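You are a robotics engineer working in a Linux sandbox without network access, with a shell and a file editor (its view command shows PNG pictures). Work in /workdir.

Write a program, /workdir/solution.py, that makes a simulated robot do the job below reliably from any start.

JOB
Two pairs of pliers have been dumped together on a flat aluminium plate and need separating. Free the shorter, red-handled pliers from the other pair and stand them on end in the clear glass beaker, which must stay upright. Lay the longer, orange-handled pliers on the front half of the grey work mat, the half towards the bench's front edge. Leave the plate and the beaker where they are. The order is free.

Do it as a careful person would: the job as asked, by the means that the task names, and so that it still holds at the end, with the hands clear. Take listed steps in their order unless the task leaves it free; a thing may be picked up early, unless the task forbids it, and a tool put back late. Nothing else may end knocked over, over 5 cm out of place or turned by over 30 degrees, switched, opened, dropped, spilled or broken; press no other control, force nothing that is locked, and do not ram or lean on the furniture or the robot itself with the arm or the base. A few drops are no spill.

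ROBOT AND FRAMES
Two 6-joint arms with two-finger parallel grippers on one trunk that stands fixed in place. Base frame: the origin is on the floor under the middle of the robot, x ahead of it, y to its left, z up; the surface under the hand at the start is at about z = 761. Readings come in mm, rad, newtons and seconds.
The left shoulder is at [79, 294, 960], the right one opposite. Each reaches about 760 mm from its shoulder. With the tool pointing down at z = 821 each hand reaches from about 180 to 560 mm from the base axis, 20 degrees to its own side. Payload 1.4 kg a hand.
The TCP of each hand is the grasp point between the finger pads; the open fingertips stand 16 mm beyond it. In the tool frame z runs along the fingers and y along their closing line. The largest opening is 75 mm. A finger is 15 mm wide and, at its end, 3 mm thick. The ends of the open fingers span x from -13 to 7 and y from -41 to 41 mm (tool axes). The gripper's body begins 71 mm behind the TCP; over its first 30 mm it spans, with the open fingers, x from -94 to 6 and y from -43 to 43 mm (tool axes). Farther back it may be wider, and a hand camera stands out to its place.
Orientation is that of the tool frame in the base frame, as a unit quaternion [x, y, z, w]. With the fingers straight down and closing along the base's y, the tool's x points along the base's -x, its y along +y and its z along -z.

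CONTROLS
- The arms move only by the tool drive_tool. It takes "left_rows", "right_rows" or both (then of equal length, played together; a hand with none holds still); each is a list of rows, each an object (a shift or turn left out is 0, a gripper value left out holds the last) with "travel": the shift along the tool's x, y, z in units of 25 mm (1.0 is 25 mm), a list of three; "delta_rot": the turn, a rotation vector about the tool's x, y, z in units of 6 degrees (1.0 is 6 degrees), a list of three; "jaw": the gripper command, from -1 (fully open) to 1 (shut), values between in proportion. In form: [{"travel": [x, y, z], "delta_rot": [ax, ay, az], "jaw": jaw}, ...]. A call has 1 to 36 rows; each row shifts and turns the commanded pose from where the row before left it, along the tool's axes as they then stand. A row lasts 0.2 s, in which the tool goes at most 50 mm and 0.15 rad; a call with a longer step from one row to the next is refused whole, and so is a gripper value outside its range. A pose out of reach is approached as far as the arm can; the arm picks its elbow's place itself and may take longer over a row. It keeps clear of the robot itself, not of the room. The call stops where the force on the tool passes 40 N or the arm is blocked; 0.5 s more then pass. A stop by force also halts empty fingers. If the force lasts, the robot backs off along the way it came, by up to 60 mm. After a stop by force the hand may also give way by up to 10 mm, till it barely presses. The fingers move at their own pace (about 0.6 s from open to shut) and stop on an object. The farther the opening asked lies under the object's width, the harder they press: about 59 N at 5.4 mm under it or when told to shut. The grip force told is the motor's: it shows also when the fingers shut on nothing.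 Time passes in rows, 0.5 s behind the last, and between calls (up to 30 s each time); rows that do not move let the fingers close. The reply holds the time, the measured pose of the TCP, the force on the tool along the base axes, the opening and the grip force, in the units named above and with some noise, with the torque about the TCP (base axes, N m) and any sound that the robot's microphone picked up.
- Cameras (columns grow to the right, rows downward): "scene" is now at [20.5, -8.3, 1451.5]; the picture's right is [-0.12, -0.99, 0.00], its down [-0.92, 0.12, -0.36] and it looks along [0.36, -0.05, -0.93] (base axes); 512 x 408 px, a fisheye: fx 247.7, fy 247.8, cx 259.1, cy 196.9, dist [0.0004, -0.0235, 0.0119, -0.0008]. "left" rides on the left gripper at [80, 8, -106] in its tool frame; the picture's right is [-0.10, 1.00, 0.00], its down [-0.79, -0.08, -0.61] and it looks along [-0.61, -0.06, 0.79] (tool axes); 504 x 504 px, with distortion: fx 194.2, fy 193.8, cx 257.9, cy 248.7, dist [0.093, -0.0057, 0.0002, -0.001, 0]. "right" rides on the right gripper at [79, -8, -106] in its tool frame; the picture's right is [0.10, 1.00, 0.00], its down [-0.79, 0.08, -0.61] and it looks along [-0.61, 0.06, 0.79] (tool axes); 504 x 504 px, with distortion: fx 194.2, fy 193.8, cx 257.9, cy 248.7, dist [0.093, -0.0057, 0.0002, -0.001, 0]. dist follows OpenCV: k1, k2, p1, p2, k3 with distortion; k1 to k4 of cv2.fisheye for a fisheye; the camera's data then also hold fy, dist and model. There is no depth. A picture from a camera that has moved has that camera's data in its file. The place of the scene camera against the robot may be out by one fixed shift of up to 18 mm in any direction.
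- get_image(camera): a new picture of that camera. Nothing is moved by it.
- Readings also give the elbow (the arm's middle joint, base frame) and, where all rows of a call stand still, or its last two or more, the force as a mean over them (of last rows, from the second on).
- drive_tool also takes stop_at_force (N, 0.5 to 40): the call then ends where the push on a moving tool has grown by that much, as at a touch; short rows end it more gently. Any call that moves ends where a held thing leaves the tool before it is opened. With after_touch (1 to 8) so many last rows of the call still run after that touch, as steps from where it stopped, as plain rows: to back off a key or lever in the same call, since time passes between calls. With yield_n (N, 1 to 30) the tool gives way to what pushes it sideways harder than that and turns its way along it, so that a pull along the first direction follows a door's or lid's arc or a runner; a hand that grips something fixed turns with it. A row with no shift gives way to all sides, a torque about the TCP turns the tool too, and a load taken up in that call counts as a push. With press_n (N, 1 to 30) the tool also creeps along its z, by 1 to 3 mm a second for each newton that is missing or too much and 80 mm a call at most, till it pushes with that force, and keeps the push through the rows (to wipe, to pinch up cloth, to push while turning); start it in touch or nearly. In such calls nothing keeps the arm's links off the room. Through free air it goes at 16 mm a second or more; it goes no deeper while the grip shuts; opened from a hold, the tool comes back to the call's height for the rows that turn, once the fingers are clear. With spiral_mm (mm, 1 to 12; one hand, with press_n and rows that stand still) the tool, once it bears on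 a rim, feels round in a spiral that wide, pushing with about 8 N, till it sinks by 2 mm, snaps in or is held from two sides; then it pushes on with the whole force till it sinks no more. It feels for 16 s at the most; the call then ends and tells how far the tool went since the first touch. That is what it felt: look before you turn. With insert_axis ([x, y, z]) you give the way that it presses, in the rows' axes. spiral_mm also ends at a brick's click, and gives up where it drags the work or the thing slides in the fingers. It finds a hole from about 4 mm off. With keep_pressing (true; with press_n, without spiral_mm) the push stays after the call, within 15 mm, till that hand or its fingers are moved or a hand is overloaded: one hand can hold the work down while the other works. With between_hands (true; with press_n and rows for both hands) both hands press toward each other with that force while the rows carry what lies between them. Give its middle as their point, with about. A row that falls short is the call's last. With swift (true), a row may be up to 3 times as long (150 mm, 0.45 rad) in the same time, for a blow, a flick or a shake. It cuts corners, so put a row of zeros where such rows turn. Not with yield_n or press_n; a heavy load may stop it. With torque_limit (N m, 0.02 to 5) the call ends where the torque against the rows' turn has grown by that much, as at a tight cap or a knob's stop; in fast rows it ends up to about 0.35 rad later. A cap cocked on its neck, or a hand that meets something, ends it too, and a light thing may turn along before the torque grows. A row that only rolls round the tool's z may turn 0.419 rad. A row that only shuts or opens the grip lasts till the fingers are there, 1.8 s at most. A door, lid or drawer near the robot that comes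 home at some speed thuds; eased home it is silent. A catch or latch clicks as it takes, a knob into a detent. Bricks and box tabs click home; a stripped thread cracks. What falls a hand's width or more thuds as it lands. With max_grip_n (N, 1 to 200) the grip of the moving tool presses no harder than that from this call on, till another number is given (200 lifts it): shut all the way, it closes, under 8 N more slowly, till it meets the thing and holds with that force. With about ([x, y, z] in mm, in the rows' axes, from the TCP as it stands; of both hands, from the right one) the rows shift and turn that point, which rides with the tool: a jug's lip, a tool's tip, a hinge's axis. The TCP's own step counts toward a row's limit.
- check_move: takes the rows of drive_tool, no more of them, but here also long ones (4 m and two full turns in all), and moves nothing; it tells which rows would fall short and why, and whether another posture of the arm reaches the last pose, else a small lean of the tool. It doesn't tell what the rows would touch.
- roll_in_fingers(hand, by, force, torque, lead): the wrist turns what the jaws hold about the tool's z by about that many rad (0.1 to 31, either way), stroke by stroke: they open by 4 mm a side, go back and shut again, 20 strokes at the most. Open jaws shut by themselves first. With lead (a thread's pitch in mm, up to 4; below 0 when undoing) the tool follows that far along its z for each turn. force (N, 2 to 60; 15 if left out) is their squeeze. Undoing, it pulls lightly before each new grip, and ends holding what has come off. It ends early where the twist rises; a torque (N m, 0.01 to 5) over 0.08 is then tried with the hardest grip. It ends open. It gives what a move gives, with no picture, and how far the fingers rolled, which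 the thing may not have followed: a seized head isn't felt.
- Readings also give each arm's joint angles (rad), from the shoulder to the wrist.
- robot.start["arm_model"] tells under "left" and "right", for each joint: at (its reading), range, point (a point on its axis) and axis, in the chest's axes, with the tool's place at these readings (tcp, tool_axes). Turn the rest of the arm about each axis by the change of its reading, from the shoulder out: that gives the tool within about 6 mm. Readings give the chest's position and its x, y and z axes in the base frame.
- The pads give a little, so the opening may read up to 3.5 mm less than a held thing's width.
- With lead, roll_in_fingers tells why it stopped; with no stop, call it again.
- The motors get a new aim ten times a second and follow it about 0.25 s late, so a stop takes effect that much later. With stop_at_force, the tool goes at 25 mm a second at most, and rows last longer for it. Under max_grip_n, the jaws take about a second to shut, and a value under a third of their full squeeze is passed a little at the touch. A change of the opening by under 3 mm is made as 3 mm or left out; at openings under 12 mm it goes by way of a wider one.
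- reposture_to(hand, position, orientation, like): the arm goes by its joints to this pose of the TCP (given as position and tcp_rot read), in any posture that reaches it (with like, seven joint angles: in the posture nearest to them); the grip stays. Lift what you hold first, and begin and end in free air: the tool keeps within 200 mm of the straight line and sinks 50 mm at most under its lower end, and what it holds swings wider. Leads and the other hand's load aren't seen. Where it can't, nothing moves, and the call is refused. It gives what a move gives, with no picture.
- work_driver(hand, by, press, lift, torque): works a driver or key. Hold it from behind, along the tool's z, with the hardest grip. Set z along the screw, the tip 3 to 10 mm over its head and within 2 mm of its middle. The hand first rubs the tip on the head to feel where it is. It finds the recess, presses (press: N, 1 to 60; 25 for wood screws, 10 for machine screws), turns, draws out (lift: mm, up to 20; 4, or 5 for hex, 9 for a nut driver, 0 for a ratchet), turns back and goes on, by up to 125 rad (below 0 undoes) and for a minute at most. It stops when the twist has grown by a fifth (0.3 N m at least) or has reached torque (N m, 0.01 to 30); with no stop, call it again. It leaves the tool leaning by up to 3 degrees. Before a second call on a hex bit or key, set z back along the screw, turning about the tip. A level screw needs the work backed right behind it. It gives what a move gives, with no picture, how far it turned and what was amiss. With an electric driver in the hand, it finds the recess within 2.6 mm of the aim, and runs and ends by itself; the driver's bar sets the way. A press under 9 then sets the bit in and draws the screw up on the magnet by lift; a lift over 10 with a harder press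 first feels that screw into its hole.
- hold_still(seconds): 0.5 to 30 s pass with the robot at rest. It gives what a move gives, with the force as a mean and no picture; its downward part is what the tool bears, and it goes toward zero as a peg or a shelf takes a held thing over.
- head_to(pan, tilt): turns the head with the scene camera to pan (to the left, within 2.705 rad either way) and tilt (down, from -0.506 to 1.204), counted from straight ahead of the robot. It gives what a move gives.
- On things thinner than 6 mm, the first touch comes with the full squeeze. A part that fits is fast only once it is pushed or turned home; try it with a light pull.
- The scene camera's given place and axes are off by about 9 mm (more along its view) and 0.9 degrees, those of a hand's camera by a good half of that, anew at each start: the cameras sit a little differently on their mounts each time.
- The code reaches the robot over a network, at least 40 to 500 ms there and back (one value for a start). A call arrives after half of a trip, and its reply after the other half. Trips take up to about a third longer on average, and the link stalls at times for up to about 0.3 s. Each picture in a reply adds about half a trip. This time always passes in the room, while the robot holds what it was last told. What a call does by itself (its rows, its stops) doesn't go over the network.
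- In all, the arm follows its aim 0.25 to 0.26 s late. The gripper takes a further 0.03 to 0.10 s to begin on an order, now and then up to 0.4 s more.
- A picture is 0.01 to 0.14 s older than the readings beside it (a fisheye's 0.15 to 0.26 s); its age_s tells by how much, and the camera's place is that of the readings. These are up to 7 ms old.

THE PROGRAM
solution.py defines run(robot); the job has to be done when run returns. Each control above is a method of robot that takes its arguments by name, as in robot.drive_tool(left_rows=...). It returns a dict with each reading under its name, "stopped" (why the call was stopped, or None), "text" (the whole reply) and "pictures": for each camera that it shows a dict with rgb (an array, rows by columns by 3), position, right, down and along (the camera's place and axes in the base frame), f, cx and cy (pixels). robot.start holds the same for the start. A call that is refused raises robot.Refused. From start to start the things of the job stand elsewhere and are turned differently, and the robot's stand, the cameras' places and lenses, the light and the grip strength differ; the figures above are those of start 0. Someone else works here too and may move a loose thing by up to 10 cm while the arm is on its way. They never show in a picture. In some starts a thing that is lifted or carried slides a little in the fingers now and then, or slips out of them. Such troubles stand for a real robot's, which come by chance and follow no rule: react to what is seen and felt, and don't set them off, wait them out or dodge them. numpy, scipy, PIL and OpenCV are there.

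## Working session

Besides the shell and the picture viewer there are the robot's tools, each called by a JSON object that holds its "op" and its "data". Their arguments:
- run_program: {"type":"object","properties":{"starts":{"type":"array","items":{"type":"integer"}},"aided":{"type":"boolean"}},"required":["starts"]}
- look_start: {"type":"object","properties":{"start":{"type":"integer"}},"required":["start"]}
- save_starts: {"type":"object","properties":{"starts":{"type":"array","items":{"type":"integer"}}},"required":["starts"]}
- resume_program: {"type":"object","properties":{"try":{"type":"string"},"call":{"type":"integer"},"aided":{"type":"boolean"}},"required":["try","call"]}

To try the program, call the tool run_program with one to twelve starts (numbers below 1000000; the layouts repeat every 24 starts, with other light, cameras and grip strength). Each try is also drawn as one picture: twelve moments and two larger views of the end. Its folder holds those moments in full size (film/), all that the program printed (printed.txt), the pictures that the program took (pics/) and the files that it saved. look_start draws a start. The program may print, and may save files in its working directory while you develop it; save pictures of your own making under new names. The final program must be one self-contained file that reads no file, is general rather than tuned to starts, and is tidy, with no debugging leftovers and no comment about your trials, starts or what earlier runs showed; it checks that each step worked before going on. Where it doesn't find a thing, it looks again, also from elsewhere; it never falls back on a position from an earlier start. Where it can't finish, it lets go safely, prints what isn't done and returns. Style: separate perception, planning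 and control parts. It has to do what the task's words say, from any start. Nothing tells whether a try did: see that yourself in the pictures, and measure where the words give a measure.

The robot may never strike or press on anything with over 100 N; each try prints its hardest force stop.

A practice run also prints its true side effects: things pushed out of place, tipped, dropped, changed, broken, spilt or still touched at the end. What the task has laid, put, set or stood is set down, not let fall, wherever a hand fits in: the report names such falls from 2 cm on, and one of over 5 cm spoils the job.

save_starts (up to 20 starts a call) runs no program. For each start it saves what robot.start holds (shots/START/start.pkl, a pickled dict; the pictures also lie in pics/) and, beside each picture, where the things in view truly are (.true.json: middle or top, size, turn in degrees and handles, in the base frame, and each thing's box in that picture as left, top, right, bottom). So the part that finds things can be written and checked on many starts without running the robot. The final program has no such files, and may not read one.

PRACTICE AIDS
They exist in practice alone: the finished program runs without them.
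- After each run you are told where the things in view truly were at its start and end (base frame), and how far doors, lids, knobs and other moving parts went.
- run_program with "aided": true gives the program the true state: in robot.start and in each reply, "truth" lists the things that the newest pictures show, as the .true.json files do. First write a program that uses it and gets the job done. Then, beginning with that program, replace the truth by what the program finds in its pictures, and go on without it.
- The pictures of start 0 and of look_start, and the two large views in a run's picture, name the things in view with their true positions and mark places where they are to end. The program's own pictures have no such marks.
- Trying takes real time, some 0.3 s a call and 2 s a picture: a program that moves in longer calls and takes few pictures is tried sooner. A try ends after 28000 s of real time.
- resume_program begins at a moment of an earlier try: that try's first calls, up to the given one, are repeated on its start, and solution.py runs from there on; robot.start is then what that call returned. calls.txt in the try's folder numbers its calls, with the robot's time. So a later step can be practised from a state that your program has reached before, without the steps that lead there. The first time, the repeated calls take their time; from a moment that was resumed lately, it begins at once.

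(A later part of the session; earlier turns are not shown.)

{"op": "run_program", "data": {"starts": [82,83,84,85,86,87,88,89,90,91,92,93]}}

```text
start 82: the program ran to its end; ended at 167 s after 110 calls; force stops 0; side effects: none; picture: runs/040_start82/film.png
truly, at the start (base frame, mm): pliers middle [370.0, 85.0, 789.0], turned -91.0 degrees; beaker top [400.0, -258.0, 765.0], turned -70.0 degrees; water pump pliers middle [370.0, 79.0, 777.0], turned -90.0 degrees; grey work mat top [580.0, 215.0, 762.0], turned -90.0 degrees; aluminium cooling plate middle [370.0, 80.0, 765.0], turned -90.0 degrees; lab beaker middle [399.0, -256.0, 808.0], turned -70.0 degrees; big fan flashlight button middle [540.0, 238.0, 910.0], slid to -0.0 (shut 0.0, open 1.0); nail brush middle [510.0, -135.0, 778.0], turned -85.0 degrees; big fan flashlight middle [573.0, 228.0, 882.0], turned 73.0 degrees; solder spool middle [541.0, -246.0, 782.0], turned -60.0 degrees; cotton swab middle [545.0, -45.0, 764.0], turned -10.0 degrees; big fan flashlight tail cap middle [574.0, 228.0, 772.0], turned 73.0 degrees; cotton swab middle [592.0, -144.0, 763.0], turned 4.0 degrees; cotton swab middle [596.0, -122.0, 763.0], turned -3.0 degrees; led board middle [600.0, -35.0, 764.0], turned -90.0 degrees; fine tweezers arm middle [634.0, -54.0, 765.0], turned to -0.0 degrees (shut 0.0, open 2.0)
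truly, at the end (base frame, mm): pliers middle [407.0, -247.0, 848.0], turned -95.0 degrees; beaker top [400.0, -259.0, 765.0], turned -70.0 degrees; water pump pliers middle [521.0, 157.0, 770.0], turned 92.0 degrees; grey work mat top [580.0, 215.0, 762.0], turned -90.0 degrees; lab beaker middle [400.0, -257.0, 808.0], turned -70.0 degrees; big fan flashlight middle [573.0, 228.0, 882.0], turned 73.0 degrees; battery pack middle [570.0, 475.0, 816.0], turned 60.0 degrees; battery cell middle [532.0, 556.0, 799.0], turned -90.0 degrees; soldering iron cord middle [543.0, -450.0, 767.0]; cell rack middle [515.0, 590.0, 776.0], turned -90.0 degrees; solder spool middle [541.0, -246.0, 782.0], turned -60.0 degrees; battery cell middle [532.0, 624.0, 799.0], turned -20.0 degrees; alcohol bottle middle [525.0, -685.0, 830.0], turned -80.0 degrees; soldering iron middle [644.0, -330.0, 807.0], turned 0.0 degrees; aluminium cooling plate middle [370.0, 80.0, 765.0], turned -90.0 degrees
truly, parts that move: big fan flashlight button slides from 0 (shut) to 1 (open) mm: -0 at the start, -0 to -0 on the way, -0 at the end; fine tweezers arm turns from 0 (shut) to 2 (open) degrees: -0 at the start, -0 to -0 on the way, -0 at the end; big fan flashlight cooling fan turns from 0 (shut) to 360 (open) degrees: -0 at the start, -0 to -0 on the way, -0 at the end
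T 166

start 83: the program ran to its end; ended at 184 s after 104 calls; force stops 0; side effects: none; picture: runs/040_start83/film.png
truly, at the start (base frame, mm): pliers middle [420.0, 135.0, 789.0], turned -91.0 degrees; beaker top [446.0, -98.0, 765.0], turned -114.0 degrees; water pump pliers middle [420.0, 129.0, 777.0], turned -90.0 degrees; grey work mat top [630.0, 265.0, 762.0], turned -90.0 degrees; lab beaker middle [447.0, -96.0, 808.0], turned -114.0 degrees; aluminium cooling plate middle [420.0, 130.0, 765.0], turned -90.0 degrees; nail brush middle [560.0, -85.0, 778.0], turned -85.0 degrees; big fan flashlight button middle [590.0, 288.0, 910.0], slid to -0.0 (shut 0.0, open 1.0); big fan flashlight middle [623.0, 278.0, 882.0], turned 73.0 degrees; solder spool middle [591.0, -196.0, 782.0], turned -60.0 degrees; cotton swab middle [595.0, 5.0, 764.0], turned -10.0 degrees; cotton swab middle [642.0, -94.0, 763.0], turned 4.0 degrees; cotton swab middle [646.0, -72.0, 763.0], turned -3.0 degrees; led board middle [650.0, 15.0, 764.0], turned -90.0 degrees; big fan flashlight tail cap middle [624.0, 278.0, 772.0], turned 73.0 degrees; fine tweezers arm middle [684.0, -4.0, 765.0], turned to -0.0 degrees (shut 0.0, open 2.0)
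truly, at the end (base frame, mm): pliers middle [455.0, -84.0, 849.0], turned -74.0 degrees; beaker top [447.0, -99.0, 765.0], turned -115.0 degrees; water pump pliers middle [568.0, 214.0, 770.0], turned 92.0 degrees; grey work mat top [630.0, 265.0, 762.0], turned -90.0 degrees; big fan flashlight middle [623.0, 278.0, 882.0], turned 73.0 degrees; alcohol bottle cap middle [575.0, -635.0, 894.0], turned -80.0 degrees; aluminium cooling plate middle [421.0, 130.0, 765.0], turned -90.0 degrees; soldering iron cord middle [593.0, -400.0, 767.0]; lab beaker middle [447.0, -97.0, 808.0], turned -115.0 degrees; battery pack middle [620.0, 525.0, 816.0], turned 60.0 degrees; alcohol bottle middle [575.0, -635.0, 830.0], turned -80.0 degrees; battery cell middle [582.0, 606.0, 799.0], turned -90.0 degrees
truly, parts that move: big fan flashlight button slides from 0 (shut) to 1 (open) mm: -0 at the start, -0 to -0 on the way, -0 at the end; fine tweezers arm turns from 0 (shut) to 2 (open) degrees: -0 at the start, -0 to -0 on the way, -0 at the end; big fan flashlight cooling fan turns from 0 (shut) to 360 (open) degrees: -0 at the start, -0 to -0 on the way, -0 at the end
T 183

start 84: the program ran to its end; ended at 151 s after 113 calls; force stops 0; side effects: none; picture: runs/040_start84/film.png
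truly, at the start (base frame, mm): pliers middle [420.0, 85.0, 789.0], turned -91.0 degrees; water pump pliers middle [420.0, 79.0, 777.0], turned -90.0 degrees; grey work mat top [630.0, 215.0, 762.0], turned -90.0 degrees; lab beaker middle [327.0, -240.0, 808.0], turned 119.0 degrees; battery cell middle [582.0, 556.0, 799.0], turned -90.0 degrees; cell rack middle [565.0, 590.0, 776.0], turned -90.0 degrees; battery cell middle [582.0, 624.0, 799.0], turned -20.0 degrees; battery pack middle [620.0, 475.0, 816.0], turned 60.0 degrees; aluminium cooling plate middle [420.0, 80.0, 765.0], turned -90.0 degrees; screw dish middle [565.0, 730.0, 770.0], turned -90.0 degrees; charger go key middle [656.0, 587.0, 797.0], slid to -0.0 (shut 0.0, open 2.0); nail brush middle [560.0, -135.0, 778.0], turned -85.0 degrees; charger lid middle [688.0, 630.0, 871.0], turned to -0.0 degrees (shut 0.0, open 105.0); big fan flashlight cooling fan middle [587.0, 239.0, 940.0], turned to -0.0 degrees (shut 0.0, open 360.0); big fan flashlight button middle [590.0, 238.0, 910.0], slid to -0.0 (shut 0.0, open 1.0); lumen tester power key middle [529.0, 823.0, 783.0], slid to -0.0 (shut 0.0, open 2.0)
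truly, at the end (base frame, mm): pliers middle [336.0, -229.0, 849.0], turned -113.0 degrees; beaker top [327.0, -240.0, 765.0], turned 119.0 degrees; water pump pliers middle [572.0, 111.0, 770.0], turned 94.0 degrees; grey work mat top [630.0, 215.0, 762.0], turned -90.0 degrees; lab beaker middle [328.0, -242.0, 808.0], turned 119.0 degrees; big fan flashlight middle [623.0, 228.0, 882.0], turned 73.0 degrees; battery cell middle [582.0, 556.0, 799.0], turned -90.0 degrees; battery pack middle [620.0, 475.0, 816.0], turned 60.0 degrees; soldering iron cord middle [593.0, -450.0, 767.0]; cell rack middle [565.0, 590.0, 776.0], turned -90.0 degrees; alcohol bottle cap middle [575.0, -685.0, 894.0], turned -80.0 degrees; solder spool middle [591.0, -246.0, 782.0], turned -60.0 degrees
truly, parts that move: charger go key slides from 0 (shut) to 2 (open) mm: -0 at the start, -0 to -0 on the way, -0 at the end; charger lid turns from 0 (shut) to 105 (open) degrees: -0 at the start, -0 to -0 on the way, -0 at the end; big fan flashlight cooling fan turns from 0 (shut) to 360 (open) degrees: -0 at the start, -0 to -0 on the way, -0 at the end; big fan flashlight button slides from 0 (shut) to 1 (open) mm: -0 at the start, -0 to -0 on the way, -0 at the end; lumen tester power key slides from 0 (shut) to 2 (open) mm: -0 at the start, -0 to -0 on the way, -0 at the end; fine tweezers arm turns from 0 (shut) to 2 (open) degrees: -0 at the start, -0 to -0 on the way, -0 at the end
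T 151

start 85: the program ran to its end; ended at 244 s after 160 calls; force stops 0; side effects: none; picture: runs/040_start85/film.png
truly, at the start (base frame, mm): pliers middle [370.0, 85.0, 789.0], turned -91.0 degrees; beaker top [358.0, -253.0, 765.0], turned 32.0 degrees; water pump pliers middle [370.0, 79.0, 777.0], turned -90.0 degrees; grey work mat top [580.0, 215.0, 762.0], turned -90.0 degrees; lab beaker middle [356.0, -254.0, 808.0], turned 32.0 degrees; aluminium cooling plate middle [370.0, 80.0, 765.0], turned -90.0 degrees; nail brush middle [510.0, -135.0, 778.0], turned -85.0 degrees; solder spool middle [541.0, -246.0, 782.0], turned -60.0 degrees; big fan flashlight middle [573.0, 228.0, 882.0], turned 73.0 degrees; cotton swab middle [592.0, -144.0, 763.0], turned 4.0 degrees; cotton swab middle [596.0, -122.0, 763.0], turned -3.0 degrees; big fan flashlight tail cap middle [574.0, 228.0, 772.0], turned 73.0 degrees; soldering iron middle [644.0, -330.0, 807.0], turned 0.0 degrees; led board middle [600.0, -35.0, 764.0], turned -90.0 degrees; led board middle [640.0, -220.0, 762.0], turned -10.0 degrees; fine tweezers arm middle [634.0, -54.0, 765.0], turned to -0.0 degrees (shut 0.0, open 2.0)
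truly, at the end (base frame, mm): pliers middle [369.0, -248.0, 848.0], turned -114.0 degrees; water pump pliers middle [529.0, 134.0, 770.0], turned 88.0 degrees; grey work mat top [580.0, 215.0, 762.0], turned -90.0 degrees; lab beaker middle [357.0, -257.0, 808.0], turned 32.0 degrees; big fan flashlight middle [574.0, 228.0, 882.0], turned 74.0 degrees; battery pack middle [570.0, 475.0, 816.0], turned 60.0 degrees; battery cell middle [532.0, 556.0, 799.0], turned -90.0 degrees; soldering iron cord middle [543.0, -450.0, 767.0]; alcohol bottle cap middle [525.0, -685.0, 894.0], turned -80.0 degrees; cell rack middle [515.0, 590.0, 776.0], turned -90.0 degrees; solder spool middle [541.0, -246.0, 782.0], turned -60.0 degrees; battery cell middle [532.0, 624.0, 799.0], turned -20.0 degrees; aluminium cooling plate middle [371.0, 80.0, 765.0], turned -90.0 degrees; alcohol bottle middle [525.0, -685.0, 830.0], turned -80.0 degrees; soldering iron middle [644.0, -330.0, 807.0], turned 0.0 degrees; big fan flashlight tail cap middle [574.0, 228.0, 772.0], turned 74.0 degrees
truly, parts that move: fine tweezers arm turns from 0 (shut) to 2 (open) degrees: -0 at the start, -0 to -0 on the way, -0 at the end; big fan flashlight button slides from 0 (shut) to 1 (open) mm: -0 at the start, -0 to -0 on the way, -0 at the end; charger lid turns from 0 (shut) to 105 (open) degrees: -0 at the start, -0 to -0 on the way, -0 at the end; big fan flashlight cooling fan turns from 0 (shut) to 360 (open) degrees: -0 at the start, -0 to -0 on the way, 0 at the end; black tweezers arm turns from 0 (shut) to 4 (open) degrees: -0 at the start, -0 to -0 on the way, -0 at the end
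147 Setback: the orange pliers have slipped out of the fingers.
T 243

start 86: the program ran to its end; ended at 208 s after 117 calls; force stops 0; side effects: none; picture: runs/040_start86/film.png
truly, at the start (base frame, mm): pliers middle [320.0, 85.0, 789.0], turned -91.0 degrees; water pump pliers middle [320.0, 79.0, 777.0], turned -90.0 degrees; grey work mat top [530.0, 215.0, 762.0], turned -90.0 degrees; big fan flashlight button middle [490.0, 238.0, 910.0], slid to -0.0 (shut 0.0, open 1.0); big fan flashlight middle [523.0, 228.0, 882.0], turned 73.0 degrees; aluminium cooling plate middle [320.0, 80.0, 765.0], turned -90.0 degrees; lab beaker middle [350.0, -167.0, 808.0], turned -152.0 degrees; big fan flashlight tail cap middle [524.0, 228.0, 772.0], turned 73.0 degrees; nail brush middle [460.0, -135.0, 778.0], turned -85.0 degrees; cotton swab middle [495.0, -45.0, 764.0], turned -10.0 degrees; battery pack middle [520.0, 475.0, 816.0], turned 60.0 degrees; solder spool middle [491.0, -246.0, 782.0], turned -60.0 degrees; led board middle [550.0, -35.0, 764.0], turned -90.0 degrees; cotton swab middle [546.0, -122.0, 763.0], turned -3.0 degrees; cotton swab middle [542.0, -144.0, 763.0], turned 4.0 degrees; solder spool middle [673.0, 109.0, 783.0], turned -113.0 degrees
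truly, at the end (base frame, mm): pliers middle [358.0, -159.0, 849.0], turned -114.0 degrees; beaker top [349.0, -171.0, 765.0], turned -152.0 degrees; water pump pliers middle [473.0, 318.0, 779.0], turned -88.0 degrees; grey work mat top [530.0, 215.0, 762.0], turned -90.0 degrees; big fan flashlight middle [526.0, 228.0, 882.0], turned 71.0 degrees; battery pack middle [520.0, 475.0, 816.0], turned 60.0 degrees; lab beaker middle [351.0, -170.0, 808.0], turned -152.0 degrees; battery cell middle [482.0, 556.0, 799.0], turned -90.0 degrees; soldering iron cord middle [493.0, -450.0, 767.0]; alcohol bottle cap middle [475.0, -685.0, 894.0], turned -80.0 degrees; cell rack middle [465.0, 590.0, 776.0], turned -90.0 degrees; solder spool middle [491.0, -246.0, 782.0], turned -60.0 degrees; battery cell middle [482.0, 624.0, 799.0], turned -20.0 degrees; soldering iron middle [594.0, -330.0, 807.0], turned 0.0 degrees; alcohol bottle middle [475.0, -685.0, 830.0], turned -80.0 degrees; solder station heat dial middle [579.0, -511.0, 795.0], turned to -120.0 degrees (shut -120.0, open 120.0)
truly, parts that move: big fan flashlight button slides from 0 (shut) to 1 (open) mm: -0 at the start, -0 to -0 on the way, -0 at the end; solder station heat dial turns from -120 (shut) to 120 (open) degrees: -120 at the start, -120 to -120 on the way, -120 at the end; charger go key slides from 0 (shut) to 2 (open) mm: -0 at the start, -0 to -0 on the way, -0 at the end; fine tweezers arm turns from 0 (shut) to 2 (open) degrees: -0 at the start, -0 to -0 on the way, -0 at the end; big fan flashlight cooling fan turns from 0 (shut) to 360 (open) degrees: -0 at the start, -0 to -0 on the way, -0 at the end; charger lid turns from 0 (shut) to 105 (open) degrees: -0 at the start, -0 to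 -0 on the way, -0 at the end
104 Setback: the orange pliers are not where they were.
T 207

start 87: the program ran to its end; ended at 150 s after 105 calls; force stops 0; side effects: none; picture: runs/040_start87/film.png
truly, at the start (base frame, mm): pliers middle [370.0, 35.0, 789.0], turned -91.0 degrees; beaker top [353.0, -290.0, 765.0], turned -176.0 degrees; water pump pliers middle [370.0, 29.0, 777.0], turned -90.0 degrees; grey work mat top [580.0, 165.0, 762.0], turned -90.0 degrees; lab beaker middle [355.0, -290.0, 808.0], turned -176.0 degrees; nail brush middle [510.0, -185.0, 778.0], turned -85.0 degrees; aluminium cooling plate middle [370.0, 30.0, 765.0], turned -90.0 degrees; solder spool middle [541.0, -296.0, 782.0], turned -60.0 degrees; cotton swab middle [545.0, -95.0, 764.0], turned -10.0 degrees; big fan flashlight button middle [540.0, 188.0, 910.0], slid to -0.0 (shut 0.0, open 1.0); cotton swab middle [592.0, -194.0, 763.0], turned 4.0 degrees; cotton swab middle [596.0, -172.0, 763.0], turned -3.0 degrees; big fan flashlight middle [573.0, 178.0, 882.0], turned 73.0 degrees; led board middle [600.0, -85.0, 764.0], turned -90.0 degrees; soldering iron middle [644.0, -380.0, 807.0], turned 0.0 degrees; led board middle [640.0, -270.0, 762.0], turned -10.0 degrees
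truly, at the end (base frame, mm): pliers middle [358.0, -276.0, 850.0], turned -67.0 degrees; beaker top [353.0, -291.0, 765.0], turned -176.0 degrees; water pump pliers middle [534.0, 57.0, 770.0], turned -79.0 degrees; grey work mat top [580.0, 165.0, 762.0], turned -90.0 degrees; lab beaker middle [355.0, -291.0, 808.0], turned -176.0 degrees; battery cell middle [532.0, 506.0, 799.0], turned -90.0 degrees; battery pack middle [570.0, 425.0, 816.0], turned 60.0 degrees; cell rack middle [515.0, 540.0, 776.0], turned -90.0 degrees; solder spool middle [541.0, -296.0, 782.0], turned -60.0 degrees; battery cell middle [532.0, 574.0, 799.0], turned -20.0 degrees; soldering iron cord middle [543.0, -500.0, 767.0]; big fan flashlight middle [573.0, 178.0, 882.0], turned 73.0 degrees; nail brush middle [510.0, -185.0, 778.0], turned -85.0 degrees; soldering iron middle [644.0, -380.0, 807.0], turned 0.0 degrees; charger lid middle [638.0, 580.0, 871.0], turned to -0.0 degrees (shut 0.0, open 105.0)
truly, parts that move: big fan flashlight button slides from 0 (shut) to 1 (open) mm: -0 at the start, -0 to -0 on the way, -0 at the end; fine tweezers arm turns from 0 (shut) to 2 (open) degrees: -0 at the start, -0 to -0 on the way, -0 at the end; charger go key slides from 0 (shut) to 2 (open) mm: -0 at the start, -0 to -0 on the way, -0 at the end; big fan flashlight cooling fan turns from 0 (shut) to 360 (open) degrees: -0 at the start, -0 to -0 on the way, -0 at the end; charger lid turns from 0 (shut) to 105 (open) degrees: -0 at the start, -0 to -0 on the way, -0 at the end
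T 150

start 88: the program ran to its end; ended at 190 s after 137 calls; force stops 0; side effects: none; picture: runs/040_start88/film.png
truly, at the start (base frame, mm): pliers middle [420.0, 35.0, 789.0], turned -91.0 degrees; beaker top [444.0, -166.0, 765.0], turned -94.0 degrees; water pump pliers middle [420.0, 29.0, 777.0], turned -90.0 degrees; grey work mat top [630.0, 165.0, 762.0], turned -90.0 degrees; aluminium cooling plate middle [420.0, 30.0, 765.0], turned -90.0 degrees; lab beaker middle [444.0, -164.0, 808.0], turned -94.0 degrees; big fan flashlight button middle [590.0, 188.0, 910.0], slid to -0.0 (shut 0.0, open 1.0); big fan flashlight middle [623.0, 178.0, 882.0], turned 73.0 degrees; nail brush middle [560.0, -185.0, 778.0], turned -85.0 degrees; big fan flashlight tail cap middle [624.0, 178.0, 772.0], turned 73.0 degrees; cotton swab middle [595.0, -95.0, 764.0], turned -10.0 degrees; solder spool middle [591.0, -296.0, 782.0], turned -60.0 degrees; cotton swab middle [646.0, -172.0, 763.0], turned -3.0 degrees; led board middle [650.0, -85.0, 764.0], turned -90.0 degrees
truly, at the end (base frame, mm): pliers middle [447.0, -150.0, 850.0], turned -64.0 degrees; beaker top [444.0, -167.0, 765.0], turned -95.0 degrees; water pump pliers middle [572.0, 232.0, 770.0], turned -92.0 degrees; grey work mat top [630.0, 165.0, 762.0], turned -90.0 degrees; lab beaker middle [444.0, -165.0, 808.0], turned -95.0 degrees; battery cell middle [582.0, 506.0, 799.0], turned -90.0 degrees; cell rack middle [565.0, 540.0, 776.0], turned -90.0 degrees; battery pack middle [620.0, 425.0, 816.0], turned 60.0 degrees; battery cell middle [582.0, 574.0, 799.0], turned -20.0 degrees; solder spool middle [591.0, -296.0, 782.0], turned -60.0 degrees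; soldering iron cord middle [593.0, -500.0, 767.0]; big fan flashlight middle [623.0, 178.0, 882.0], turned 73.0 degrees
truly, parts that move: big fan flashlight button slides from 0 (shut) to 1 (open) mm: -0 at the start, -0 to -0 on the way, -0 at the end; fine tweezers arm turns from 0 (shut) to 2 (open) degrees: -0 at the start, -0 to -0 on the way, -0 at the end; big fan flashlight cooling fan turns from 0 (shut) to 360 (open) degrees: -0 at the start, -0 to -0 on the way, -0 at the end; charger lid turns from 0 (shut) to 105 (open) degrees: -0 at the start, -0 to -0 on the way, -0 at the end; black tweezers arm turns from 0 (shut) to 4 (open) degrees: -0 at the start, -0 to -0 on the way, -0 at the end
37 Setback: the red pliers have slipped out of the fingers.
T 189

start 89: the program ran to its end; ended at 676 s after 321 calls; force stops 0; side effects: beaker tipped; beaker was pushed out of place; picture: runs/040_start89/film.png
truly, at the start (base frame, mm): pliers middle [370.0, 135.0, 789.0], turned -91.0 degrees; water pump pliers middle [370.0, 129.0, 777.0], turned -90.0 degrees; grey work mat top [580.0, 265.0, 762.0], turned -90.0 degrees; lab beaker middle [347.0, -266.0, 808.0], turned -26.0 degrees; aluminium cooling plate middle [370.0, 130.0, 765.0], turned -90.0 degrees; big fan flashlight button middle [540.0, 288.0, 910.0], slid to -0.0 (shut 0.0, open 1.0); big fan flashlight middle [573.0, 278.0, 882.0], turned 73.0 degrees; nail brush middle [510.0, -85.0, 778.0], turned -85.0 degrees; solder spool middle [541.0, -196.0, 782.0], turned -60.0 degrees; cotton swab middle [545.0, 5.0, 764.0], turned -10.0 degrees; big fan flashlight tail cap middle [574.0, 278.0, 772.0], turned 73.0 degrees; cotton swab middle [592.0, -94.0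, 763.0], turned 4.0 degrees; cotton swab middle [596.0, -72.0, 763.0], turned -3.0 degrees; led board middle [600.0, 15.0, 764.0], turned -90.0 degrees; fine tweezers arm middle [634.0, -4.0, 765.0], turned to -0.0 degrees (shut 0.0, open 2.0); led board middle [640.0, -170.0, 762.0], turned -10.0 degrees
truly, at the end (base frame, mm): pliers middle [307.0, -395.0, 771.0], turned 81.0 degrees; beaker top [326.0, -286.0, 795.0], turned -14.0 degrees; water pump pliers middle [534.0, 156.0, 770.0], turned -78.0 degrees; grey work mat top [580.0, 265.0, 762.0], turned -90.0 degrees; lab beaker middle [314.0, -328.0, 795.0], turned -14.0 degrees; big fan flashlight middle [573.0, 278.0, 882.0], turned 73.0 degrees; alcohol bottle cap middle [525.0, -635.0, 894.0], turned -80.0 degrees; soldering iron cord middle [543.0, -400.0, 767.0]; battery pack middle [570.0, 525.0, 816.0], turned 60.0 degrees; battery cell middle [532.0, 606.0, 799.0], turned -90.0 degrees; alcohol bottle middle [525.0, -635.0, 830.0], turned -80.0 degrees; aluminium cooling plate middle [370.0, 130.0, 765.0], turned -90.0 degrees; cell rack middle [515.0, 640.0, 776.0], turned -90.0 degrees; solder spool middle [541.0, -196.0, 782.0], turned -60.0 degrees; big fan flashlight tail cap middle [574.0, 278.0, 772.0], turned 73.0 degrees; battery cell middle [532.0, 674.0, 799.0], turned -20.0 degrees
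truly, parts that move: big fan flashlight button slides from 0 (shut) to 1 (open) mm: -0 at the start, -0 to -0 on the way, -0 at the end; fine tweezers arm turns from 0 (shut) to 2 (open) degrees: -0 at the start, -0 to -0 on the way, -0 at the end; solder station heat dial turns from -120 (shut) to 120 (open) degrees: -120 at the start, -120 to -120 on the way, -120 at the end; big fan flashlight cooling fan turns from 0 (shut) to 360 (open) degrees: -0 at the start, -0 to -0 on the way, -0 at the end; solder station power switch turns from -12 (shut) to 12 (open) degrees: -12 at the start, -12 to -12 on the way, -12 at the end
71 Setback: the red pliers have slipped out of the fingers.
103 Setback: the beaker is not to be seen.
119 Setback: the beaker is not to be seen.
137 Setback: the beaker is not to be seen.
153 Setback: the beaker is not to be seen.
170 Setback: the beaker is not to be seen.
187 Setback: the beaker is not to be seen.
204 Setback: the beaker is not to be seen.
222 Setback: the beaker is not to be seen.
239 Setback: the beaker is not to be seen.
256 Setback: the beaker is not to be seen.
272 Setback: the beaker is not to be seen.
288 Setback: the beaker is not to be seen.
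305 Setback: the beaker is not to be seen.
322 Setback: the beaker is not to be seen.
339 Setback: the beaker is not to be seen.
356 Setback: the beaker is not to be seen.
374 Setback: the beaker is not to be seen.
391 Setback: the beaker is not to be seen.
408 Setback: the beaker is not to be seen.
424 Setback: the beaker is not to be seen.
440 Setback: the beaker is not to be seen.
457 Setback: the beaker is not to be seen.
472 Setback: the beaker is not to be seen.
489 Setback: the beaker is not to be seen.
520 Setback: the orange pliers are not where they were.
675 Not done: the red pliers do not stand in the beaker.
T 675

start 90: the program ran to its end; ended at 334 s after 200 calls; force stops 0; side effects: none; picture: runs/040_start90/film.png
truly, at the start (base frame, mm): pliers middle [370.0, 85.0, 789.0], turned -91.0 degrees; water pump pliers middle [370.0, 79.0, 777.0], turned -90.0 degrees; grey work mat top [580.0, 215.0, 762.0], turned -90.0 degrees; aluminium cooling plate middle [370.0, 80.0, 765.0], turned -90.0 degrees; big fan flashlight middle [573.0, 228.0, 882.0], turned 73.0 degrees; lab beaker middle [336.0, -187.0, 808.0], turned 27.0 degrees; big fan flashlight tail cap middle [574.0, 228.0, 772.0], turned 73.0 degrees; cotton swab middle [545.0, -45.0, 764.0], turned -10.0 degrees; nail brush middle [510.0, -135.0, 778.0], turned -85.0 degrees; led board middle [600.0, -35.0, 764.0], turned -90.0 degrees; battery pack middle [570.0, 475.0, 816.0], turned 60.0 degrees; solder spool middle [541.0, -246.0, 782.0], turned -60.0 degrees; fine tweezers arm middle [634.0, -54.0, 765.0], turned to -0.0 degrees (shut 0.0, open 2.0); solder spool middle [723.0, 110.0, 783.0], turned -113.0 degrees; flux pot middle [713.0, 44.0, 771.0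], turned -90.0 degrees; cotton swab middle [596.0, -122.0, 763.0], turned -3.0 degrees
truly, at the end (base frame, mm): pliers middle [352.0, -191.0, 851.0], turned -107.0 degrees; beaker top [338.0, -186.0, 765.0], turned 27.0 degrees; water pump pliers middle [529.0, 101.0, 770.0], turned -83.0 degrees; grey work mat top [580.0, 215.0, 762.0], turned -90.0 degrees; lab beaker middle [336.0, -187.0, 808.0], turned 27.0 degrees; big fan flashlight middle [573.0, 228.0, 882.0], turned 73.0 degrees; battery pack middle [570.0, 475.0, 816.0], turned 60.0 degrees; battery cell middle [532.0, 556.0, 799.0], turned -90.0 degrees; soldering iron cord middle [543.0, -450.0, 767.0]; cell rack middle [515.0, 590.0, 776.0], turned -90.0 degrees; solder spool middle [541.0, -246.0, 782.0], turned -60.0 degrees; battery cell middle [532.0, 624.0, 799.0], turned -20.0 degrees; soldering iron middle [644.0, -330.0, 807.0], turned 0.0 degrees; alcohol bottle middle [525.0, -685.0, 830.0], turned -80.0 degrees; aluminium cooling plate middle [370.0, 80.0, 765.0], turned -90.0 degrees
truly, parts that move: fine tweezers arm turns from 0 (shut) to 2 (open) degrees: -0 at the start, -0 to -0 on the way, -0 at the end; big fan flashlight button slides from 0 (shut) to 1 (open) mm: -0 at the start, -0 to -0 on the way, -0 at the end; big fan flashlight cooling fan turns from 0 (shut) to 360 (open) degrees: -0 at the start, -0 to -0 on the way, -0 at the end
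111 Setback: the orange pliers are not where they were.
215 Setback: the orange pliers have slipped out of the fingers.
257 Setback: the orange pliers have slipped out of the fingers.
T 334

start 91: the program ran to its end; ended at 404 s after 263 calls; force stops 0; side effects: none; picture: runs/040_start91/film.png
truly, at the start (base frame, mm): pliers middle [320.0, 135.0, 789.0], turned -91.0 degrees; beaker top [291.0, -134.0, 765.0], turned 101.0 degrees; water pump pliers middle [320.0, 129.0, 777.0], turned -90.0 degrees; grey work mat top [530.0, 265.0, 762.0], turned -90.0 degrees; lab beaker middle [291.0, -136.0, 808.0], turned 101.0 degrees; big fan flashlight middle [523.0, 278.0, 882.0], turned 73.0 degrees; aluminium cooling plate middle [320.0, 130.0, 765.0], turned -90.0 degrees; nail brush middle [460.0, -85.0, 778.0], turned -85.0 degrees; solder spool middle [491.0, -196.0, 782.0], turned -60.0 degrees; big fan flashlight tail cap middle [524.0, 278.0, 772.0], turned 73.0 degrees; cotton swab middle [495.0, 5.0, 764.0], turned -10.0 degrees; cotton swab middle [542.0, -94.0, 763.0], turned 4.0 degrees; cotton swab middle [546.0, -72.0, 763.0], turned -3.0 degrees; led board middle [550.0, 15.0, 764.0], turned -90.0 degrees; led board middle [590.0, -170.0, 762.0], turned -10.0 degrees; soldering iron middle [594.0, -280.0, 807.0], turned 0.0 degrees
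truly, at the end (base frame, mm): pliers middle [314.0, -136.0, 850.0], turned 179.0 degrees; beaker top [300.0, -140.0, 765.0], turned 110.0 degrees; water pump pliers middle [470.0, 352.0, 770.0], turned -92.0 degrees; grey work mat top [530.0, 265.0, 762.0], turned -90.0 degrees; big fan flashlight middle [523.0, 278.0, 882.0], turned 73.0 degrees; alcohol bottle cap middle [475.0, -635.0, 894.0], turned -80.0 degrees; lab beaker middle [300.0, -142.0, 808.0], turned 110.0 degrees; soldering iron cord middle [493.0, -400.0, 767.0]; battery pack middle [520.0, 525.0, 816.0], turned 60.0 degrees; battery cell middle [482.0, 606.0, 799.0], turned -90.0 degrees; aluminium cooling plate middle [320.0, 130.0, 765.0], turned -90.0 degrees; alcohol bottle middle [475.0, -635.0, 830.0], turned -80.0 degrees; big fan flashlight tail cap middle [524.0, 278.0, 772.0], turned 73.0 degrees; solder spool middle [491.0, -196.0, 782.0], turned -60.0 degrees; cell rack middle [465.0, 640.0, 776.0], turned -90.0 degrees; soldering iron middle [594.0, -280.0, 807.0], turned 0.0 degrees
truly, parts that move: fine tweezers arm turns from 0 (shut) to 2 (open) degrees: -0 at the start, -0 to -0 on the way, -0 at the end; solder station heat dial turns from -120 (shut) to 120 (open) degrees: -120 at the start, -120 to -120 on the way, -120 at the end; solder station power switch turns from -12 (shut) to 12 (open) degrees: -12 at the start, -12 to -12 on the way, -12 at the end; big fan flashlight button slides from 0 (shut) to 1 (open) mm: -0 at the start, -0 to -0 on the way, -0 at the end; big fan flashlight cooling fan turns from 0 (shut) to 360 (open) degrees: -0 at the start, -0 to -0 on the way, -0 at the end; charger go key slides from 0 (shut) to 2 (open) mm: -0 at the start, -0 to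 -0 on the way, -0 at the end; black tweezers arm turns from 0 (shut) to 4 (open) degrees: -0 at the start, -0 to -0 on the way, -0 at the end
57 Setback: the pliers are not to be seen in the fingers.
149 Setback: the right arm was stopped: stopped in row 5 (right hand): the held thing left the tool; the commanded pose is now the measured one.
155 Setback: the red pliers have slipped out of the fingers.
194 Setback: the red pliers have slipped out of the fingers.
T 404

start 92: the program ran to its end; ended at 203 s after 117 calls; force stops 0; side effects: none; picture: runs/040_start92/film.png
truly, at the start (base frame, mm): pliers middle [370.0, 35.0, 789.0], turned -91.0 degrees; beaker top [289.0, -189.0, 765.0], turned 118.0 degrees; water pump pliers middle [370.0, 29.0, 777.0], turned -90.0 degrees; grey work mat top [580.0, 165.0, 762.0], turned -90.0 degrees; lab beaker middle [290.0, -191.0, 808.0], turned 118.0 degrees; aluminium cooling plate middle [370.0, 30.0, 765.0], turned -90.0 degrees; big fan flashlight button middle [540.0, 188.0, 910.0], slid to -0.0 (shut 0.0, open 1.0); nail brush middle [510.0, -185.0, 778.0], turned -85.0 degrees; big fan flashlight middle [573.0, 178.0, 882.0], turned 73.0 degrees; solder spool middle [541.0, -296.0, 782.0], turned -60.0 degrees; cotton swab middle [545.0, -95.0, 764.0], turned -10.0 degrees; cotton swab middle [592.0, -194.0, 763.0], turned 4.0 degrees; cotton swab middle [596.0, -172.0, 763.0], turned -3.0 degrees; big fan flashlight tail cap middle [574.0, 178.0, 772.0], turned 73.0 degrees; led board middle [600.0, -85.0, 764.0], turned -90.0 degrees; fine tweezers arm middle [634.0, -104.0, 765.0], turned to -0.0 degrees (shut 0.0, open 2.0)
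truly, at the end (base frame, mm): pliers middle [302.0, -194.0, 851.0], turned -159.0 degrees; beaker top [289.0, -189.0, 765.0], turned 118.0 degrees; water pump pliers middle [533.0, 53.0, 770.0], turned -83.0 degrees; grey work mat top [580.0, 165.0, 762.0], turned -90.0 degrees; lab beaker middle [290.0, -191.0, 808.0], turned 118.0 degrees; battery cell middle [532.0, 506.0, 799.0], turned -90.0 degrees; battery pack middle [570.0, 425.0, 816.0], turned 60.0 degrees; cell rack middle [515.0, 540.0, 776.0], turned -90.0 degrees; solder spool middle [541.0, -296.0, 782.0], turned -60.0 degrees; battery cell middle [532.0, 574.0, 799.0], turned -20.0 degrees; soldering iron cord middle [543.0, -500.0, 767.0]; big fan flashlight middle [573.0, 178.0, 882.0], turned 73.0 degrees; nail brush middle [510.0, -185.0, 778.0], turned -85.0 degrees; soldering iron middle [644.0, -380.0, 807.0], turned 0.0 degrees
truly, parts that move: big fan flashlight button slides from 0 (shut) to 1 (open) mm: -0 at the start, -0 to -0 on the way, -0 at the end; fine tweezers arm turns from 0 (shut) to 2 (open) degrees: -0 at the start, -0 to -0 on the way, -0 at the end; big fan flashlight cooling fan turns from 0 (shut) to 360 (open) degrees: -0 at the start, -0 to -0 on the way, -0 at the end
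T 202

start 93: the program ran to its end; ended at 660 s after 365 calls; force stops 0; side effects: none; picture: runs/040_start93/film.png
truly, at the start (base frame, mm): pliers middle [370.0, 85.0, 789.0], turned -91.0 degrees; beaker top [407.0, -186.0, 765.0], turned 86.0 degrees; water pump pliers middle [370.0, 79.0, 777.0], turned -90.0 degrees; grey work mat top [580.0, 215.0, 762.0], turned -90.0 degrees; aluminium cooling plate middle [370.0, 80.0, 765.0], turned -90.0 degrees; lab beaker middle [407.0, -188.0, 808.0], turned 86.0 degrees; big fan flashlight middle [573.0, 228.0, 882.0], turned 73.0 degrees; nail brush middle [510.0, -135.0, 778.0], turned -85.0 degrees; big fan flashlight tail cap middle [574.0, 228.0, 772.0], turned 73.0 degrees; cotton swab middle [545.0, -45.0, 764.0], turned -10.0 degrees; solder spool middle [541.0, -246.0, 782.0], turned -60.0 degrees; cotton swab middle [592.0, -144.0, 763.0], turned 4.0 degrees; cotton swab middle [596.0, -122.0, 763.0], turned -3.0 degrees; led board middle [600.0, -35.0, 764.0], turned -90.0 degrees; fine tweezers arm middle [634.0, -54.0, 765.0], turned to -0.0 degrees (shut 0.0, open 2.0)
truly, at the end (base frame, mm): pliers middle [396.0, -195.0, 851.0], turned -2.0 degrees; beaker top [407.0, -186.0, 765.0], turned 86.0 degrees; water pump pliers middle [512.0, 345.0, 770.0], turned -92.0 degrees; grey work mat top [580.0, 215.0, 762.0], turned -90.0 degrees; lab beaker middle [407.0, -188.0, 808.0], turned 86.0 degrees; big fan flashlight middle [573.0, 228.0, 882.0], turned 73.0 degrees; battery pack middle [570.0, 475.0, 816.0], turned 60.0 degrees; battery cell middle [532.0, 556.0, 799.0], turned -90.0 degrees; soldering iron cord middle [543.0, -450.0, 767.0]; alcohol bottle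 cap middle [525.0, -685.0, 894.0], turned -80.0 degrees; cell rack middle [515.0, 590.0, 776.0], turned -90.0 degrees; solder spool middle [541.0, -246.0, 782.0], turned -60.0 degrees; battery cell middle [532.0, 624.0, 799.0], turned -20.0 degrees; nail brush middle [502.0, -156.0, 778.0], turned -80.0 degrees; soldering iron middle [644.0, -330.0, 807.0], turned 0.0 degrees; aluminium cooling plate middle [370.0, 81.0, 765.0], turned -90.0 degrees
truly, parts that move: fine tweezers arm turns from 0 (shut) to 2 (open) degrees: -0 at the start, -0 to -0 on the way, -0 at the end; big fan flashlight button slides from 0 (shut) to 1 (open) mm: -0 at the start, -0 to -0 on the way, -0 at the end; big fan flashlight cooling fan turns from 0 (shut) to 360 (open) degrees: -0 at the start, -0 to -0 on the way, -0 at the end; charger lid turns from 0 (shut) to 105 (open) degrees: -0 at the start, -0 to -0 on the way, -0 at the end; black tweezers arm turns from 0 (shut) to 4 (open) degrees: -0 at the start, -0 to -0 on the way, -0 at the end
53 Setback: the pliers are not to be seen in the fingers.
167 Setback: the fingers did not shut on the red pliers alone.
230 Setback: the red pliers are not where they were.
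411 Setback: the fingers do not get round the orange pliers.
437 Setback: the red pliers are not where they were.
452 Setback: the red pliers are not where they were.
469 Setback: the red pliers are not where they were.
486 Setback: the red pliers are not where they were.
492 Setback: no hand has a useful grip on the red pliers.
498 Setback: no hand has a useful grip on the red pliers.
505 Setback: no hand has a useful grip on the red pliers.
513 Setback: no hand has a useful grip on the red pliers.
520 Setback: no hand has a useful grip on the red pliers.
528 Setback: no hand has a useful grip on the red pliers.
536 Setback: no hand has a useful grip on the red pliers.
542 Setback: no hand has a useful grip on the red pliers.
551 Setback: no hand has a useful grip on the red pliers.
557 Setback: no hand has a useful grip on the red pliers.
563 Setback: no hand has a useful grip on the red pliers.
569 Setback: no hand has a useful grip on the red pliers.
576 Setback: no hand has a useful grip on the red pliers.
584 Setback: no hand has a useful grip on the red pliers.
590 Setback: no hand has a useful grip on the red pliers.
660 Not done: the red pliers do not stand in the beaker.
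T 660
```

```bash
cd /workdir; wc -l src/*.py; ls runs | tail -15
```

```text
  103 src/p0_base.py
  379 src/p1a_perception.py
  171 src/p1b_survey.py
   86 src/p1c_hand.py
  493 src/p2_planning.py
  539 src/p3_control.py
 1771 total
039_start79
039_start80
039_start81
040_start82
040_start83
040_start84
040_start85
040_start86
040_start87
040_start88
040_start89
040_start90
040_start91
040_start92
040_start93
```

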